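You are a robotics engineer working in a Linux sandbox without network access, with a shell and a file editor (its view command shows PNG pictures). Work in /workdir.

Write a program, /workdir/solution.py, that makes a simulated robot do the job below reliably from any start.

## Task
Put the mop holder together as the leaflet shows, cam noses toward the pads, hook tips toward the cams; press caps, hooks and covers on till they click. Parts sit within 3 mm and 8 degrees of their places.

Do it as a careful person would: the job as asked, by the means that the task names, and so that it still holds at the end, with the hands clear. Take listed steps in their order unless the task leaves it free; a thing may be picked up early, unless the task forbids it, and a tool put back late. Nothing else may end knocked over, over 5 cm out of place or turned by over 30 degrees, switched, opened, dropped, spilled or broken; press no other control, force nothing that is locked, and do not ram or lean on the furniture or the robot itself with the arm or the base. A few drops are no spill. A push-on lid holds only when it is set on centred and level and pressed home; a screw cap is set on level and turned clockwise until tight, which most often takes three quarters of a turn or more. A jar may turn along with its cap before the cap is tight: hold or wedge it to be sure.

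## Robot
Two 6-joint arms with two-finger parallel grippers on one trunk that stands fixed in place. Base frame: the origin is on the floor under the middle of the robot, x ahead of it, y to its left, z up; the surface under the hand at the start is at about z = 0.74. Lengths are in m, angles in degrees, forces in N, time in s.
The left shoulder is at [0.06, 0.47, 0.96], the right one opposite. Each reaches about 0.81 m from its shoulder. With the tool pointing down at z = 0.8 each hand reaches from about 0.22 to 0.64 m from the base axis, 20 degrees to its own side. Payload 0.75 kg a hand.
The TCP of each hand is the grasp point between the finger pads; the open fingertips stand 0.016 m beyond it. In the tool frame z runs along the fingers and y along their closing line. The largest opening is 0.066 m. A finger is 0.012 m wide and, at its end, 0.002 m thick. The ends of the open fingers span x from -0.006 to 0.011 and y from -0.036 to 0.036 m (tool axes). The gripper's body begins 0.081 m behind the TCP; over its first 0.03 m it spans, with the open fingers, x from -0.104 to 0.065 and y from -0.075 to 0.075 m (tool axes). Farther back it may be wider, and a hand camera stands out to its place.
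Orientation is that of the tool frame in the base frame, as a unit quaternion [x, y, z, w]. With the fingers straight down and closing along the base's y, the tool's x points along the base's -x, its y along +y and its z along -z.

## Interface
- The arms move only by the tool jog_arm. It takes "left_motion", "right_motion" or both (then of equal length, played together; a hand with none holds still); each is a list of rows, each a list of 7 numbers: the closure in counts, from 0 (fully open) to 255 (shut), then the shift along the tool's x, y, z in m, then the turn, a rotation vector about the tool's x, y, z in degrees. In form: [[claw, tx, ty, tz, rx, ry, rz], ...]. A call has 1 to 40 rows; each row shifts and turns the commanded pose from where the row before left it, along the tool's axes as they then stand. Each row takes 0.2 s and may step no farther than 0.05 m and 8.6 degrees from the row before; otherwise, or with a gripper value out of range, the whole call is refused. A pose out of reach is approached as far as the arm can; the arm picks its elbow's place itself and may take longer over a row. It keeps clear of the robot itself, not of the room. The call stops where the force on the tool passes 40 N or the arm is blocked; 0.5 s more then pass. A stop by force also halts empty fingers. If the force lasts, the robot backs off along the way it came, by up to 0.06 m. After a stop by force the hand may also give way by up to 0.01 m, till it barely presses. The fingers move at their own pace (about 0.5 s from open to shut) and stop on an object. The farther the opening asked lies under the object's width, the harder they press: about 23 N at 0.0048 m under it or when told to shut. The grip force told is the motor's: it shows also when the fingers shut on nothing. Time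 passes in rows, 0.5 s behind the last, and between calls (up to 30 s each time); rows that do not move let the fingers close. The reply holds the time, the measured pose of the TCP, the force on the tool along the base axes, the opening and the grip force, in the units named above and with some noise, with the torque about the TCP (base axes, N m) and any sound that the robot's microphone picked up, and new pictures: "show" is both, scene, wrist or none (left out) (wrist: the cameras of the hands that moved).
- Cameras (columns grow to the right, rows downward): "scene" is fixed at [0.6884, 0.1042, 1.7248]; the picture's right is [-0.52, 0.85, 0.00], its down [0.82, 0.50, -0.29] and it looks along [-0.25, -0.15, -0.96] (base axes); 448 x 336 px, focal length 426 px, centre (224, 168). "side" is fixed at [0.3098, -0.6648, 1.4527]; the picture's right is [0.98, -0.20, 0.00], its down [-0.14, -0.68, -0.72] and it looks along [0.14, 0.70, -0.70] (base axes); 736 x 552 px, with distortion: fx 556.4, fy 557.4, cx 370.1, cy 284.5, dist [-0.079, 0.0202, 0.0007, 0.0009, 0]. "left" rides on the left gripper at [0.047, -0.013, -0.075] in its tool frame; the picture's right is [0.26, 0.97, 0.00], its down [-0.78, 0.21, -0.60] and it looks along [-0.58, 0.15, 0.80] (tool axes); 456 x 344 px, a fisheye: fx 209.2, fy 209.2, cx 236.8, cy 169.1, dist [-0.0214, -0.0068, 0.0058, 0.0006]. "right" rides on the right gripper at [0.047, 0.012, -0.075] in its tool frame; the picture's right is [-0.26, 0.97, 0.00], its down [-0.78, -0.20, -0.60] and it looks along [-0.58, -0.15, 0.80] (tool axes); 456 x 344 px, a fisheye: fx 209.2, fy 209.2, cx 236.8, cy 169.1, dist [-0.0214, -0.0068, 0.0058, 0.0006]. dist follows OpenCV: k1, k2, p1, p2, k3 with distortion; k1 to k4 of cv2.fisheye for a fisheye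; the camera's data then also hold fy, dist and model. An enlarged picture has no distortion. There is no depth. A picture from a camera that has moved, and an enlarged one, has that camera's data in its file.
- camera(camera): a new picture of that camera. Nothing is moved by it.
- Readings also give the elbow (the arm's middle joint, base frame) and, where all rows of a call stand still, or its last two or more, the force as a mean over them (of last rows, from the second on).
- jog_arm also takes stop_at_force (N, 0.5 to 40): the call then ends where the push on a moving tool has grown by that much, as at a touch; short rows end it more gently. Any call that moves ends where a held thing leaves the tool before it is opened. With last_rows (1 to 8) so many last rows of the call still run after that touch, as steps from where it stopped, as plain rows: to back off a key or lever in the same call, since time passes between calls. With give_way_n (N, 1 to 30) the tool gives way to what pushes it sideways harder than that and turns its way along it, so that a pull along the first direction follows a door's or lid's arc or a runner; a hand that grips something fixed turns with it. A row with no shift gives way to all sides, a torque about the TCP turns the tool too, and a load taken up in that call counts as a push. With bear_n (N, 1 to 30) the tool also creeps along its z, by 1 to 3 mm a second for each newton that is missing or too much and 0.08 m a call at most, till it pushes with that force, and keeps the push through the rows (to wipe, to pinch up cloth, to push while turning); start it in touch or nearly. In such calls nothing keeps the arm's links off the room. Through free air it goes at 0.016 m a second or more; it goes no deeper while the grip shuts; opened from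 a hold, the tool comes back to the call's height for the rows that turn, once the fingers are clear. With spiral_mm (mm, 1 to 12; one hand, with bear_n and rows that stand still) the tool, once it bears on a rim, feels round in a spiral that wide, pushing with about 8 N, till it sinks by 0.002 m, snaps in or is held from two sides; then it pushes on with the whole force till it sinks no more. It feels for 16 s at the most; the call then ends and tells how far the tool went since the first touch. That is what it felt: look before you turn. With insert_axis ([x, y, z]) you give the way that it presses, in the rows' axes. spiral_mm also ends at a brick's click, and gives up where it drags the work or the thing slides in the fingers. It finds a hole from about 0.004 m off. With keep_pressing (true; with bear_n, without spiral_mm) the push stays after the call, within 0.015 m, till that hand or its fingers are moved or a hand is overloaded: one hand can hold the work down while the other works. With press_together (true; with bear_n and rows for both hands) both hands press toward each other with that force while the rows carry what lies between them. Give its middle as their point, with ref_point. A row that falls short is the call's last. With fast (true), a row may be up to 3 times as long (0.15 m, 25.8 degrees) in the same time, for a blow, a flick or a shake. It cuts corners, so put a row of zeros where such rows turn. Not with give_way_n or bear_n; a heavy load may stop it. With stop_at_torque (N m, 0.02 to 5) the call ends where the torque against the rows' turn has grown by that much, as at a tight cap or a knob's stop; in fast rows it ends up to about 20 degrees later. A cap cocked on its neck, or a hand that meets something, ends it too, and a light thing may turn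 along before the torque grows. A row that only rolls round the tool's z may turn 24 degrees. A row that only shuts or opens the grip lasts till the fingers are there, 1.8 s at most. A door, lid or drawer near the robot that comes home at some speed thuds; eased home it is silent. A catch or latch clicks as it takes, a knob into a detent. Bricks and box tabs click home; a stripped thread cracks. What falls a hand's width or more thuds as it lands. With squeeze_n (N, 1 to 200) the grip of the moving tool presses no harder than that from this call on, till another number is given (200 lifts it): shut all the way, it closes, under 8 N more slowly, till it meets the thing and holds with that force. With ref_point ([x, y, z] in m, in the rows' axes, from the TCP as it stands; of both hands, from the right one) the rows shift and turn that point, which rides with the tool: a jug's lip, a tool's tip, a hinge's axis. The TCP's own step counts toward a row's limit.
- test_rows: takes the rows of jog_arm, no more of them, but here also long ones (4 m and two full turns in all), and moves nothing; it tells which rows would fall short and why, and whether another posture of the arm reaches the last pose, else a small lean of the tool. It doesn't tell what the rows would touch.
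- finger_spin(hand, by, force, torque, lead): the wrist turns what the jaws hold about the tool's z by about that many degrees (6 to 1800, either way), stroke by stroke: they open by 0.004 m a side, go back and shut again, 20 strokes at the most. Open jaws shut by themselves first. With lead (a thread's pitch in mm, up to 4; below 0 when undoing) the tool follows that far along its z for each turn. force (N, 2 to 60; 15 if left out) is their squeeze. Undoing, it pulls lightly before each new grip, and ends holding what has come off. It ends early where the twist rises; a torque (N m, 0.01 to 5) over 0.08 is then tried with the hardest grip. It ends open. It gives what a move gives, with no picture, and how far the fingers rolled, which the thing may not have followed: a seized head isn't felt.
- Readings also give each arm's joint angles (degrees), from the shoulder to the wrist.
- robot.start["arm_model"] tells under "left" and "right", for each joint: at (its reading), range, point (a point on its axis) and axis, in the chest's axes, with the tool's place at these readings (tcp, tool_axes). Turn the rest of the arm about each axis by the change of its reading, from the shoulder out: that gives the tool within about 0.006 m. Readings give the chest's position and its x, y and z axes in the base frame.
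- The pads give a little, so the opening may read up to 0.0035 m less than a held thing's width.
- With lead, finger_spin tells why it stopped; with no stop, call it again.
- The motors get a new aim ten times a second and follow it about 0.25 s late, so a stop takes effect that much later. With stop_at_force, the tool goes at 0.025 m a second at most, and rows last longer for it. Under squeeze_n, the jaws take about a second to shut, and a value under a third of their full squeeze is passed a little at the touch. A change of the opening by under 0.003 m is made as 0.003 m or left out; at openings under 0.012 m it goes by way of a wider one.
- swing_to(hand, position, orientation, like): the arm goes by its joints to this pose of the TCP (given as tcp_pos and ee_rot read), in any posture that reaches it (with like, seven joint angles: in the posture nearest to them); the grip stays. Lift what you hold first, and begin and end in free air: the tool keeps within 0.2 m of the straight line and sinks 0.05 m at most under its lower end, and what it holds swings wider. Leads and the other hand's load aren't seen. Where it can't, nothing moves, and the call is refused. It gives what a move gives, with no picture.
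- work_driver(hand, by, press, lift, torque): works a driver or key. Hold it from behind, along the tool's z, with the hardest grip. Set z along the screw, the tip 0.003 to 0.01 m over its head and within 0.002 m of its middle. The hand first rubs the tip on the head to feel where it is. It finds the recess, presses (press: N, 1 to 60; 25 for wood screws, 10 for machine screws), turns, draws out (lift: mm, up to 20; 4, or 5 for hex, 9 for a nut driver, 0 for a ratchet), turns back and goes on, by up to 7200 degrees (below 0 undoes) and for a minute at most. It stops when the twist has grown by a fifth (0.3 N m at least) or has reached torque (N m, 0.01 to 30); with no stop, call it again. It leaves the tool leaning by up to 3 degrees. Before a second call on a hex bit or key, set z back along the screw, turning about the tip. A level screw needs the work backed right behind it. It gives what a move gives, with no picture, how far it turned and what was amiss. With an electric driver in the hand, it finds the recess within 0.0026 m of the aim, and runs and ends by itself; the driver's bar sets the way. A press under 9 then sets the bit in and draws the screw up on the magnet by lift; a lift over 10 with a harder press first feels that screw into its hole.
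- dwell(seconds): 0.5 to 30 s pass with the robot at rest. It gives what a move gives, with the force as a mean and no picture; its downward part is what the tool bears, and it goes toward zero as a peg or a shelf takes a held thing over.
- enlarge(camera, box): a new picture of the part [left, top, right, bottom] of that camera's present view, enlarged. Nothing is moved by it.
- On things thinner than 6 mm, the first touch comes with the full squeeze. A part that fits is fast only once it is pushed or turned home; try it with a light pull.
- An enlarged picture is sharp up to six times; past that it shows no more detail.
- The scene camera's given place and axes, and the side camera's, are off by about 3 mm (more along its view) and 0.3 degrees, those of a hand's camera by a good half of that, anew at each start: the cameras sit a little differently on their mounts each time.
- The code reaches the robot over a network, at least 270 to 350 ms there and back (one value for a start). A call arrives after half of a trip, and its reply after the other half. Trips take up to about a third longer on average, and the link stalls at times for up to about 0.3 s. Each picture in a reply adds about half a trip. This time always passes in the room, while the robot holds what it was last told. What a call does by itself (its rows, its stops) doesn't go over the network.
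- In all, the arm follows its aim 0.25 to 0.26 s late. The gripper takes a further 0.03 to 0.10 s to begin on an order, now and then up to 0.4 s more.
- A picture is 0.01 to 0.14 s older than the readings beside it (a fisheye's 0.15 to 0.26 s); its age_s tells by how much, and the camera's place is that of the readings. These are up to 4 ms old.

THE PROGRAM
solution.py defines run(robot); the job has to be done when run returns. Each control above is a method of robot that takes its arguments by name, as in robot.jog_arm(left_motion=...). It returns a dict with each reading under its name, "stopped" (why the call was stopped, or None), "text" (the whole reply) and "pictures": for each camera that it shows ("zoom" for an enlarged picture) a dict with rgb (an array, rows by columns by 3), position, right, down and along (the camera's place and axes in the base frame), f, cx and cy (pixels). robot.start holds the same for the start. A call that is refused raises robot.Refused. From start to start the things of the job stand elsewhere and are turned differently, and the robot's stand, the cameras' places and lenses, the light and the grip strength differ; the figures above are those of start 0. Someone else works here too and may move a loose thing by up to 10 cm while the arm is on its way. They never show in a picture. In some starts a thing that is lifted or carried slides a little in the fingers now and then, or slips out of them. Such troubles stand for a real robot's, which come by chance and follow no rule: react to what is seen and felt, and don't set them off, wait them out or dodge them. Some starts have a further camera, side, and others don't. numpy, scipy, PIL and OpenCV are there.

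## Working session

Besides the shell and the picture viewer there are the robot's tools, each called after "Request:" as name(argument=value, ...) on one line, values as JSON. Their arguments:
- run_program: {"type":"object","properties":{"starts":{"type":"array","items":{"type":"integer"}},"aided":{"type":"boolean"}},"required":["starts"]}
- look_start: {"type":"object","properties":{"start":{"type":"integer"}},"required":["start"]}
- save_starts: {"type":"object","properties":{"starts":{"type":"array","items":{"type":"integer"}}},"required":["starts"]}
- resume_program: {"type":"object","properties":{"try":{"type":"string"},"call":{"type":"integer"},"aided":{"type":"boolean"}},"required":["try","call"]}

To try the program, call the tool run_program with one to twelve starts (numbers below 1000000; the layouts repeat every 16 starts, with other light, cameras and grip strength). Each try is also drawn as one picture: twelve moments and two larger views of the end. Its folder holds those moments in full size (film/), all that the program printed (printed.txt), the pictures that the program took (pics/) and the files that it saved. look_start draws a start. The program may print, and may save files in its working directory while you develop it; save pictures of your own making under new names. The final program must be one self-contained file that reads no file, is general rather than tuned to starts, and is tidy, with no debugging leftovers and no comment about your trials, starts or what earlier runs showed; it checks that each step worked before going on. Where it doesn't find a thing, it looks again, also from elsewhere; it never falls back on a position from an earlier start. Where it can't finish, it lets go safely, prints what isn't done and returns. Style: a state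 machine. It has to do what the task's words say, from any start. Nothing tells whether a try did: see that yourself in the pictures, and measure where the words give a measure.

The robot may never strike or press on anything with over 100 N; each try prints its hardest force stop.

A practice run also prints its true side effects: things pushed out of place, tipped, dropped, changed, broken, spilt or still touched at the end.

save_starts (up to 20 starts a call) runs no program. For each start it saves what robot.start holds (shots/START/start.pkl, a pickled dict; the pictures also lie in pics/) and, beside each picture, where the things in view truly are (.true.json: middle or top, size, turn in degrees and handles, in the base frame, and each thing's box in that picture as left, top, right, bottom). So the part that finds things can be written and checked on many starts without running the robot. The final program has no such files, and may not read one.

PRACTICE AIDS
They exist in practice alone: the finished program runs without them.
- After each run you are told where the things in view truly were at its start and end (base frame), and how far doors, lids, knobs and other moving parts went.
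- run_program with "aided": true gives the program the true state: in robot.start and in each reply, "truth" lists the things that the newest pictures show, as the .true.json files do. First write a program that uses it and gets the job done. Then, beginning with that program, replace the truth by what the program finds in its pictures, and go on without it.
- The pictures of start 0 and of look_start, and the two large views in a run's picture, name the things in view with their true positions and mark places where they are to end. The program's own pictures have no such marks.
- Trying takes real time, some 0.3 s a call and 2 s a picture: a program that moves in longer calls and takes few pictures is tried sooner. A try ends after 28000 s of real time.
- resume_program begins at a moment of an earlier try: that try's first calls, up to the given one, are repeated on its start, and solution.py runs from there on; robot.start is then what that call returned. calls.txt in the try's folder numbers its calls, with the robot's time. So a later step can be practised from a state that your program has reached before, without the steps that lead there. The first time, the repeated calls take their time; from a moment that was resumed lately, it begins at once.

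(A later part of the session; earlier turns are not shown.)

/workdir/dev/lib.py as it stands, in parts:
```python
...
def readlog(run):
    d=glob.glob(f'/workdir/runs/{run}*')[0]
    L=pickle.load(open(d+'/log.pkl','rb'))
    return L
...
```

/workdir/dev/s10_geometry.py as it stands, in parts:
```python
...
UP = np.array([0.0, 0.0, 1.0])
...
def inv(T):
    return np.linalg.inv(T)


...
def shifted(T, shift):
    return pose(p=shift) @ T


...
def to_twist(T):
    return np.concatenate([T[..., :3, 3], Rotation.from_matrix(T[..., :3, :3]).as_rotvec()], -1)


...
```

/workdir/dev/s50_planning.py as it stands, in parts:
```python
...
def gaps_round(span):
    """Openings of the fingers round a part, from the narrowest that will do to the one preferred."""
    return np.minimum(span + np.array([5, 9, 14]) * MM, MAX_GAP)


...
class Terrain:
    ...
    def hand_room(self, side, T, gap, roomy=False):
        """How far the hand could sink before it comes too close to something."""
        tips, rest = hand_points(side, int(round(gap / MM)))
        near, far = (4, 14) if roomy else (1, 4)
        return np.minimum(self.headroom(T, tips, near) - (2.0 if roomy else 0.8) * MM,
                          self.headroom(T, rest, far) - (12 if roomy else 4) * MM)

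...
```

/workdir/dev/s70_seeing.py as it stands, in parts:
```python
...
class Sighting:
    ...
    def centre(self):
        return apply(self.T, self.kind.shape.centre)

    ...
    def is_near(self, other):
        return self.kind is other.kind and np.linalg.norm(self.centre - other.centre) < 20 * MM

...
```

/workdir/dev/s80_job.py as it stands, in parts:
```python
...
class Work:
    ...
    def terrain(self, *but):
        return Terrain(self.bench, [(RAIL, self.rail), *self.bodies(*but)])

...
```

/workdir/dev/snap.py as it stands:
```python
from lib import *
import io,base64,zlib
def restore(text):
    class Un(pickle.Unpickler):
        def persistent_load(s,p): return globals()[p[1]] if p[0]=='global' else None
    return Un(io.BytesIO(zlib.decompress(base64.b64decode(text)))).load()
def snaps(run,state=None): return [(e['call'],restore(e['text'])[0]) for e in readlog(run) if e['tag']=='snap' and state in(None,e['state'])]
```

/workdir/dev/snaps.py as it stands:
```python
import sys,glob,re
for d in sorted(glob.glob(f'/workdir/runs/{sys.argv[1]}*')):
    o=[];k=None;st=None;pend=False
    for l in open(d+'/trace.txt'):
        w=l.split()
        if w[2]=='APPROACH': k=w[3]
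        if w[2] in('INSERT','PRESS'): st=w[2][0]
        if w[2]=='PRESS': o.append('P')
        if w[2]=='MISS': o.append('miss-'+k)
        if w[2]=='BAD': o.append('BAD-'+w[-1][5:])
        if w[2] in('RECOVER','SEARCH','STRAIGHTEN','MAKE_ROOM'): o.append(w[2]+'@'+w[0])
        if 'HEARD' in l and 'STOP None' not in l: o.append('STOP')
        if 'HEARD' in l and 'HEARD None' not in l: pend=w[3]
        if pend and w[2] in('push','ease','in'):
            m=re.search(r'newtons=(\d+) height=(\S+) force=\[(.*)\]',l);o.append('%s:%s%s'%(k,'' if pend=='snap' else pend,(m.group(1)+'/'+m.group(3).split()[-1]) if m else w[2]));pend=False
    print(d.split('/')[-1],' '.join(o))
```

Request:
run_program(starts=[252,253,254,255,258,259,260,265], aided=true)

```text
start 252: the program ran to its end; ended at 1255 s after 820 calls; force stops 0; side effects: none; picture: runs/032_start252/film.png
truly, at the start (base frame, m): grip cam middle [0.563, 0.237, 0.761], turned 75.0 degrees; grip pad middle [0.408, -0.518, 0.763], turned -110.0 degrees; grip cam middle [0.44, 0.22, 0.761], turned 152.0 degrees; grip pad middle [0.546, -0.265, 0.763], turned -23.0 degrees; grip cam middle [0.541, 0.151, 0.761], turned -21.0 degrees; grip pad middle [0.421, -0.394, 0.763], turned 68.0 degrees; cam cap middle [0.35, 0.287, 0.756], turned 144.0 degrees; cam cap middle [0.417, 0.16, 0.756], turned -45.0 degrees; cam cap middle [0.27, 0.092, 0.756], turned 129.0 degrees; tool hook middle [0.37, -0.285, 0.782], turned -90.0 degrees; tool hook middle [0.37, -0.345, 0.782], turned -90.0 degrees; tool hook middle [0.37, -0.405, 0.782], turned -90.0 degrees; screw cover middle [0.314, 0.214, 0.756], turned 58.0 degrees; screw cover middle [0.578, -0.052, 0.756], turned -15.0 degrees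; yellow duster middle [0.435, 0.428, 0.756], its own corners [[0.501, 0.484, 0.741], [0.558, 0.415, 0.741], [0.312, 0.346, 0.741], [0.385, 0.525, 0.741]], 37% lying open; mop holder work board middle [0.435, -0.105, 0.751], turned -90.0 degrees
truly, at the end (base frame, m): grip cam middle [0.481, 0.009, 0.769], turned -87.0 degrees; grip pad middle [0.478, -0.239, 0.771], turned -90.0 degrees; grip cam middle [0.481, -0.191, 0.769], turned -90.0 degrees; grip pad middle [0.479, -0.039, 0.771], turned 90.0 degrees; grip cam middle [0.481, -0.092, 0.769], turned -90.0 degrees; grip pad middle [0.479, -0.139, 0.771], turned 90.0 degrees; cam cap middle [0.481, -0.086, 0.789], turned 26.0 degrees; cam cap middle [0.481, 0.014, 0.789], turned -34.0 degrees; cam cap middle [0.481, -0.186, 0.789], turned 56.0 degrees; tool hook middle [0.44, 0.014, 0.785], turned -90.0 degrees; tool hook middle [0.44, -0.086, 0.785], turned -91.0 degrees; tool hook middle [0.44, -0.186, 0.785], turned -90.0 degrees; screw cover middle [0.465, -0.273, 0.765], turned 90.0 degrees; screw cover middle [0.465, 0.061, 0.765], turned -90.0 degrees; glass spray bottle middle [0.286, 0.605, 0.816], turned -78.0 degrees; short divider middle [0.379, 0.644, 0.765], turned -90.0 degrees

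start 253: the program ran to its end; ended at 1282 s after 793 calls; force stops 0; side effects: none; picture: runs/032_start253/film.png
truly, at the start (base frame, m): grip cam middle [0.411, 0.315, 0.761], turned -159.0 degrees; grip pad middle [0.403, -0.098, 0.763], turned -74.0 degrees; grip cam middle [0.603, 0.42, 0.761], turned -68.0 degrees; grip pad middle [0.399, -0.333, 0.763], turned 103.0 degrees; grip cam middle [0.486, 0.417, 0.761], turned 60.0 degrees; grip pad middle [0.606, -0.181, 0.763], turned -7.0 degrees; cam cap middle [0.52, 0.33, 0.756], turned -10.0 degrees; cam cap middle [0.625, 0.369, 0.756], turned 28.0 degrees; cam cap middle [0.367, 0.368, 0.756], turned 176.0 degrees; tool hook middle [0.42, -0.135, 0.782], turned -90.0 degrees; tool hook middle [0.42, -0.195, 0.782], turned -90.0 degrees; tool hook middle [0.42, -0.255, 0.782], turned -90.0 degrees; screw cover middle [0.377, 0.202, 0.756], turned 49.0 degrees; screw cover middle [0.419, 0.018, 0.756], turned -161.0 degrees; mop holder work board middle [0.485, 0.045, 0.751], turned -90.0 degrees; holder rail middle [0.515, 0.045, 0.769], turned -90.0 degrees
truly, at the end (base frame, m): grip cam middle [0.531, -0.04, 0.769], turned -91.0 degrees; grip pad middle [0.529, -0.087, 0.771], turned 90.0 degrees; grip cam middle [0.531, 0.06, 0.769], turned -91.0 degrees; grip pad middle [0.529, 0.113, 0.771], turned 90.0 degrees; grip cam middle [0.53, 0.16, 0.769], turned -93.0 degrees; grip pad middle [0.529, 0.013, 0.771], turned 90.0 degrees; cam cap middle [0.53, 0.166, 0.789], turned -25.0 degrees; cam cap middle [0.531, -0.034, 0.789], turned 27.0 degrees; cam cap middle [0.531, 0.066, 0.789], turned -140.0 degrees; tool hook middle [0.489, 0.166, 0.785], turned -90.0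 degrees; tool hook middle [0.49, -0.034, 0.785], turned -90.0 degrees; tool hook middle [0.49, 0.066, 0.785], turned -89.0 degrees; screw cover middle [0.514, 0.213, 0.765], turned 90.0 degrees; screw cover middle [0.515, -0.121, 0.765], turned -90.0 degrees; folded blue t-shirt middle [0.43, -0.51, 0.771], turned -89.0 degrees; glass spray bottle middle [0.336, 0.755, 0.816], turned -78.0 degrees

start 254: the program ran to its end; ended at 1375 s after 872 calls; force stops 0; side effects: none; picture: runs/032_start254/film.png
truly, at the start (base frame, m): grip cam middle [0.553, 0.232, 0.761], turned 177.0 degrees; grip pad middle [0.526, -0.421, 0.763], turned -8.0 degrees; grip cam middle [0.545, 0.176, 0.761], turned 132.0 degrees; grip pad middle [0.325, -0.293, 0.763], turned 90.0 degrees; grip cam middle [0.408, 0.244, 0.761], turned -163.0 degrees; grip pad middle [0.324, -0.365, 0.763], turned -41.0 degrees; cam cap middle [0.414, 0.161, 0.756], turned 107.0 degrees; cam cap middle [0.441, 0.301, 0.756], turned 96.0 degrees; cam cap middle [0.304, 0.248, 0.756], turned -169.0 degrees; tool hook middle [0.37, -0.285, 0.782], turned -90.0 degrees; tool hook middle [0.37, -0.345, 0.782], turned -90.0 degrees; tool hook middle [0.37, -0.405, 0.782], turned -90.0 degrees; screw cover middle [0.35, 0.113, 0.756], turned 14.0 degrees; screw cover middle [0.374, -0.202, 0.756], turned -85.0 degrees; mop holder work board middle [0.435, -0.105, 0.751], turned -90.0 degrees; holder rail middle [0.465, -0.105, 0.769], turned -90.0 degrees
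truly, at the end (base frame, m): grip cam middle [0.48, -0.09, 0.769], turned -94.0 degrees; grip pad middle [0.479, -0.038, 0.771], turned 89.0 degrees; grip cam middle [0.48, -0.19, 0.769], turned -94.0 degrees; grip pad middle [0.479, -0.138, 0.771], turned -90.0 degrees; grip cam middle [0.48, 0.01, 0.769], turned -94.0 degrees; grip pad middle [0.478, -0.238, 0.771], turned -90.0 degrees; cam cap middle [0.481, -0.085, 0.789], turned 135.0 degrees; cam cap middle [0.481, 0.015, 0.789], turned -80.0 degrees; cam cap middle [0.481, -0.185, 0.789], turned 144.0 degrees; tool hook middle [0.44, 0.015, 0.785], turned -91.0 degrees; tool hook middle [0.44, -0.085, 0.785], turned -90.0 degrees; tool hook middle [0.44, -0.185, 0.785], turned -90.0 degrees; screw cover middle [0.465, 0.062, 0.765], turned -90.0 degrees; screw cover middle [0.464, -0.272, 0.765], turned -91.0 degrees; glass spray bottle middle [0.286, 0.605, 0.816], turned -78.0 degrees; folded blue t-shirt middle [0.38, -0.66, 0.771], turned -89.0 degrees

start 255: the program ran to its end; ended at 1328 s after 850 calls; force stops 0; side effects: none; picture: runs/032_start255/film.png
truly, at the start (base frame, m): grip cam middle [0.474, 0.361, 0.761], turned -9.0 degrees; grip pad middle [0.396, -0.056, 0.763], turned -12.0 degrees; grip cam middle [0.415, 0.361, 0.761], turned 149.0 degrees; grip pad middle [0.609, -0.373, 0.763], turned -19.0 degrees; grip cam middle [0.6, 0.337, 0.761], turned -176.0 degrees; grip pad middle [0.462, -0.346, 0.763], turned -122.0 degrees; cam cap middle [0.489, 0.255, 0.756], turned 162.0 degrees; cam cap middle [0.403, 0.237, 0.756], turned -157.0 degrees; cam cap middle [0.354, 0.176, 0.756], turned -70.0 degrees; tool hook middle [0.42, -0.185, 0.782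], turned -90.0 degrees; tool hook middle [0.42, -0.245, 0.782], turned -90.0 degrees; tool hook middle [0.42, -0.305, 0.782], turned -90.0 degrees; screw cover middle [0.333, 0.129, 0.756], turned -74.0 degrees; screw cover middle [0.634, 0.065, 0.756], turned 161.0 degrees; mop holder work board middle [0.485, -0.005, 0.751], turned -90.0 degrees; holder rail middle [0.515, -0.005, 0.769], turned -90.0 degrees
truly, at the end (base frame, m): grip cam middle [0.531, 0.111, 0.769], turned -91.0 degrees; grip pad middle [0.529, -0.037, 0.771], turned -90.0 degrees; grip cam middle [0.531, 0.011, 0.769], turned -92.0 degrees; grip pad middle [0.529, 0.062, 0.771], turned 90.0 degrees; grip cam middle [0.531, -0.09, 0.769], turned -89.0 degrees; grip pad middle [0.529, -0.137, 0.771], turned -90.0 degrees; cam cap middle [0.53, 0.016, 0.789], turned 104.0 degrees; cam cap middle [0.53, -0.084, 0.789], turned 167.0 degrees; cam cap middle [0.53, 0.116, 0.789], turned -57.0 degrees; tool hook middle [0.489, 0.016, 0.785], turned -90.0 degrees; tool hook middle [0.489, 0.116, 0.785], turned -90.0 degrees; tool hook middle [0.489, -0.084, 0.785], turned -91.0 degrees; screw cover middle [0.514, -0.171, 0.765], turned -90.0 degrees; screw cover middle [0.515, 0.163, 0.765], turned 90.0 degrees; folded blue t-shirt middle [0.43, -0.56, 0.771], turned -89.0 degrees; glass spray bottle middle [0.336, 0.705, 0.816], turned -78.0 degrees

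start 258: the program ran to its end; ended at 767 s after 447 calls; force stops 0; side effects: none; picture: runs/032_start258/film.png
truly, at the start (base frame, m): grip cam middle [0.494, 0.343, 0.761], turned 153.0 degrees; grip pad middle [0.64, -0.01, 0.763], turned 28.0 degrees; grip cam middle [0.506, 0.184, 0.761], turned -55.0 degrees; grip pad middle [0.381, -0.259, 0.763], turned 55.0 degrees; grip cam middle [0.669, 0.243, 0.761], turned 121.0 degrees; grip pad middle [0.551, -0.29, 0.763], turned 95.0 degrees; cam cap middle [0.592, 0.21, 0.756], turned -29.0 degrees; cam cap middle [0.608, 0.357, 0.756], turned 41.0 degrees; cam cap middle [0.441, 0.305, 0.756], turned -122.0 degrees; tool hook middle [0.47, -0.235, 0.782], turned -90.0 degrees; tool hook middle [0.47, -0.295, 0.782], turned -90.0 degrees; tool hook middle [0.47, -0.355, 0.782], turned -90.0 degrees; screw cover middle [0.689, 0.18, 0.756], turned 78.0 degrees; screw cover middle [0.439, -0.126, 0.756], turned 119.0 degrees; glass spray bottle middle [0.386, 0.655, 0.816], turned -78.0 degrees; pink sponge middle [0.382, 0.76, 0.77], turned -94.0 degrees
truly, at the end (base frame, m): grip cam middle [0.582, -0.141, 0.769], turned -89.0 degrees; grip pad middle [0.64, -0.01, 0.763], turned 27.0 degrees; grip cam middle [0.581, -0.041, 0.769], turned -89.0 degrees; grip pad middle [0.58, 0.012, 0.771], turned 91.0 degrees; grip cam middle [0.581, 0.059, 0.769], turned -91.0 degrees; grip pad middle [0.58, -0.089, 0.771], turned 90.0 degrees; cam cap middle [0.592, 0.21, 0.756], turned -29.0 degrees; cam cap middle [0.608, 0.357, 0.756], turned 41.0 degrees; cam cap middle [0.441, 0.305, 0.756], turned -122.0 degrees; tool hook middle [0.47, -0.235, 0.782], turned -90.0 degrees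; tool hook middle [0.47, -0.295, 0.782], turned -90.0 degrees; tool hook middle [0.47, -0.355, 0.782], turned -90.0 degrees; screw cover middle [0.689, 0.18, 0.756], turned 78.0 degrees; screw cover middle [0.439, -0.126, 0.756], turned 118.0 degrees; glass spray bottle middle [0.386, 0.655, 0.816], turned -78.0 degrees; folded blue t-shirt middle [0.48, -0.61, 0.771], turned -89.0 degrees
Not done: the pad at [0.57, -0.204] isn't in place.
Not done: the cap at [0.569, 0.049] isn't in place.
Not done: the cap at [0.57, -0.051] isn't in place.
Not done: the cap at [0.572, -0.151] isn't in place.
Not done: the hook at [0.523, 0.048] isn't in place.
Not done: the hook at [0.524, -0.052] isn't in place.
Not done: the hook at [0.526, -0.151] isn't in place.
Not done: the cover at [0.552, 0.096] isn't in place.
Not done: the cover at [0.557, -0.238] isn't in place.

start 259: the program ran to its end; ended at 1344 s after 877 calls; force stops 0; side effects: none; picture: runs/032_start259/film.png
truly, at the start (base frame, m): grip cam middle [0.543, 0.337, 0.761], turned 152.0 degrees; grip pad middle [0.595, -0.009, 0.763], turned 72.0 degrees; grip cam middle [0.621, 0.419, 0.761], turned -23.0 degrees; grip pad middle [0.374, -0.041, 0.763], turned -161.0 degrees; grip cam middle [0.629, 0.355, 0.761], turned -140.0 degrees; grip pad middle [0.617, -0.214, 0.763], turned 21.0 degrees; cam cap middle [0.485, 0.432, 0.756], turned 77.0 degrees; cam cap middle [0.48, 0.336, 0.756], turned -85.0 degrees; cam cap middle [0.375, 0.472, 0.756], turned -89.0 degrees; tool hook middle [0.42, -0.085, 0.782], turned -90.0 degrees; tool hook middle [0.42, -0.145, 0.782], turned -90.0 degrees; tool hook middle [0.42, -0.205, 0.782], turned -90.0 degrees; screw cover middle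 [0.329, 0.185, 0.756], turned 46.0 degrees; screw cover middle [0.319, -0.003, 0.756], turned 15.0 degrees; mop holder work board middle [0.485, 0.095, 0.751], turned -90.0 degrees; holder rail middle [0.515, 0.095, 0.769], turned -90.0 degrees
truly, at the end (base frame, m): grip cam middle [0.53, 0.112, 0.769], turned -88.0 degrees; grip pad middle [0.528, -0.036, 0.771], turned 90.0 degrees; grip cam middle [0.53, 0.011, 0.769], turned -89.0 degrees; grip pad middle [0.528, 0.164, 0.771], turned -90.0 degrees; grip cam middle [0.53, 0.212, 0.769], turned -92.0 degrees; grip pad middle [0.528, 0.064, 0.771], turned 90.0 degrees; cam cap middle [0.53, 0.117, 0.789], turned 48.0 degrees; cam cap middle [0.53, 0.017, 0.789], turned -70.0 degrees; cam cap middle [0.53, 0.217, 0.789], turned -44.0 degrees; tool hook middle [0.489, 0.117, 0.785], turned -90.0 degrees; tool hook middle [0.489, 0.217, 0.785], turned -90.0 degrees; tool hook middle [0.489, 0.017, 0.785], turned -90.0 degrees; screw cover middle [0.514, 0.264, 0.765], turned 89.0 degrees; screw cover middle [0.514, -0.07, 0.765], turned -89.0 degrees; folded blue t-shirt middle [0.43, -0.46, 0.771], turned -89.0 degrees; security tag middle [0.345, -0.608, 0.751], turned -65.0 degrees

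start 260: the program ran to its end; ended at 1544 s after 906 calls; force stops 0; side effects: none; picture: runs/032_start260/film.png
truly, at the start (base frame, m): grip cam middle [0.6, 0.213, 0.761], turned -171.0 degrees; grip pad middle [0.534, -0.356, 0.763], turned -126.0 degrees; grip cam middle [0.519, 0.333, 0.761], turned -101.0 degrees; grip pad middle [0.421, -0.372, 0.763], turned 167.0 degrees; grip cam middle [0.452, 0.289, 0.761], turned 34.0 degrees; grip pad middle [0.462, -0.16, 0.763], turned -173.0 degrees; cam cap middle [0.675, 0.272, 0.756], turned -2.0 degrees; cam cap middle [0.658, 0.32, 0.756], turned -176.0 degrees; cam cap middle [0.643, 0.171, 0.756], turned -101.0 degrees; tool hook middle [0.47, -0.235, 0.782], turned -90.0 degrees; tool hook middle [0.47, -0.295, 0.782], turned -90.0 degrees; tool hook middle [0.47, -0.355, 0.782], turned -90.0 degrees; screw cover middle [0.358, 0.043, 0.756], turned 126.0 degrees; screw cover middle [0.455, -0.111, 0.756], turned 95.0 degrees; mop holder work board middle [0.535, -0.055, 0.751], turned -90.0 degrees; holder rail middle [0.565, -0.055, 0.769], turned -90.0 degrees
truly, at the end (base frame, m): grip cam middle [0.581, -0.141, 0.769], turned -88.0 degrees; grip pad middle [0.579, -0.189, 0.771], turned 90.0 degrees; grip cam middle [0.581, 0.059, 0.769], turned -89.0 degrees; grip pad middle [0.579, 0.012, 0.771], turned -90.0 degrees; grip cam middle [0.581, -0.041, 0.769], turned -88.0 degrees; grip pad middle [0.579, -0.088, 0.771], turned 91.0 degrees; cam cap middle [0.581, -0.136, 0.789], turned -54.0 degrees; cam cap middle [0.581, 0.064, 0.789], turned 107.0 degrees; cam cap middle [0.581, -0.036, 0.789], turned -84.0 degrees; tool hook middle [0.54, -0.136, 0.785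], turned -90.0 degrees; tool hook middle [0.54, 0.064, 0.785], turned -90.0 degrees; tool hook middle [0.54, -0.036, 0.785], turned -91.0 degrees; screw cover middle [0.565, 0.111, 0.765], turned -90.0 degrees; screw cover middle [0.565, -0.223, 0.765], turned 90.0 degrees; glass spray bottle middle [0.386, 0.655, 0.816], turned -78.0 degrees; folded blue t-shirt middle [0.48, -0.61, 0.771], turned -89.0 degrees

start 265: the program ran to its end; ended at 1416 s after 892 calls; force stops 0; side effects: none; picture: runs/032_start265/film.png
truly, at the start (base frame, m): grip cam middle [0.567, 0.411, 0.761], turned 126.0 degrees; grip pad middle [0.412, -0.362, 0.763], turned 85.0 degrees; grip cam middle [0.5, 0.447, 0.761], turned 177.0 degrees; grip pad middle [0.325, -0.189, 0.763], turned -147.0 degrees; grip cam middle [0.544, 0.352, 0.761], turned 177.0 degrees; grip pad middle [0.324, -0.14, 0.763], turned 68.0 degrees; cam cap middle [0.404, 0.427, 0.756], turned -175.0 degrees; cam cap middle [0.4, 0.285, 0.756], turned -113.0 degrees; cam cap middle [0.29, 0.25, 0.756], turned -141.0 degrees; tool hook middle [0.37, -0.135, 0.782], turned -90.0 degrees; tool hook middle [0.37, -0.195, 0.782], turned -90.0 degrees; tool hook middle [0.37, -0.255, 0.782], turned -90.0 degrees; screw cover middle [0.351, 0.203, 0.756], turned 27.0 degrees; screw cover middle [0.563, -0.164, 0.756], turned -117.0 degrees; yellow duster middle [0.435, 0.578, 0.756], its own corners [[0.501, 0.635, 0.741], [0.557, 0.565, 0.741], [0.312, 0.496, 0.741], [0.385, 0.675, 0.741]], 37% lying open; mop holder work board middle [0.435, 0.045, 0.751], turned -90.0 degrees
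truly, at the end (base frame, m): grip cam middle [0.482, 0.059, 0.769], turned -89.0 degrees; grip pad middle [0.48, 0.111, 0.771], turned 90.0 degrees; grip cam middle [0.482, 0.159, 0.769], turned -92.0 degrees; grip pad middle [0.48, 0.011, 0.771], turned -90.0 degrees; grip cam middle [0.481, -0.041, 0.769], turned -90.0 degrees; grip pad middle [0.479, -0.089, 0.771], turned 90.0 degrees; cam cap middle [0.482, 0.165, 0.789], turned -160.0 degrees; cam cap middle [0.482, -0.035, 0.789], turned -85.0 degrees; cam cap middle [0.482, 0.065, 0.789], turned -101.0 degrees; tool hook middle [0.441, 0.065, 0.785], turned -89.0 degrees; tool hook middle [0.441, 0.165, 0.785], turned -90.0 degrees; tool hook middle [0.441, -0.035, 0.785], turned -90.0 degrees; screw cover middle [0.466, 0.212, 0.765], turned -90.0 degrees; screw cover middle [0.466, -0.122, 0.765], turned -90.0 degrees; folded blue t-shirt middle [0.38, -0.51, 0.771], turned -89.0 degrees; folded blue t-shirt middle [0.39, -0.505, 0.75], turned -91.0 degrees
```

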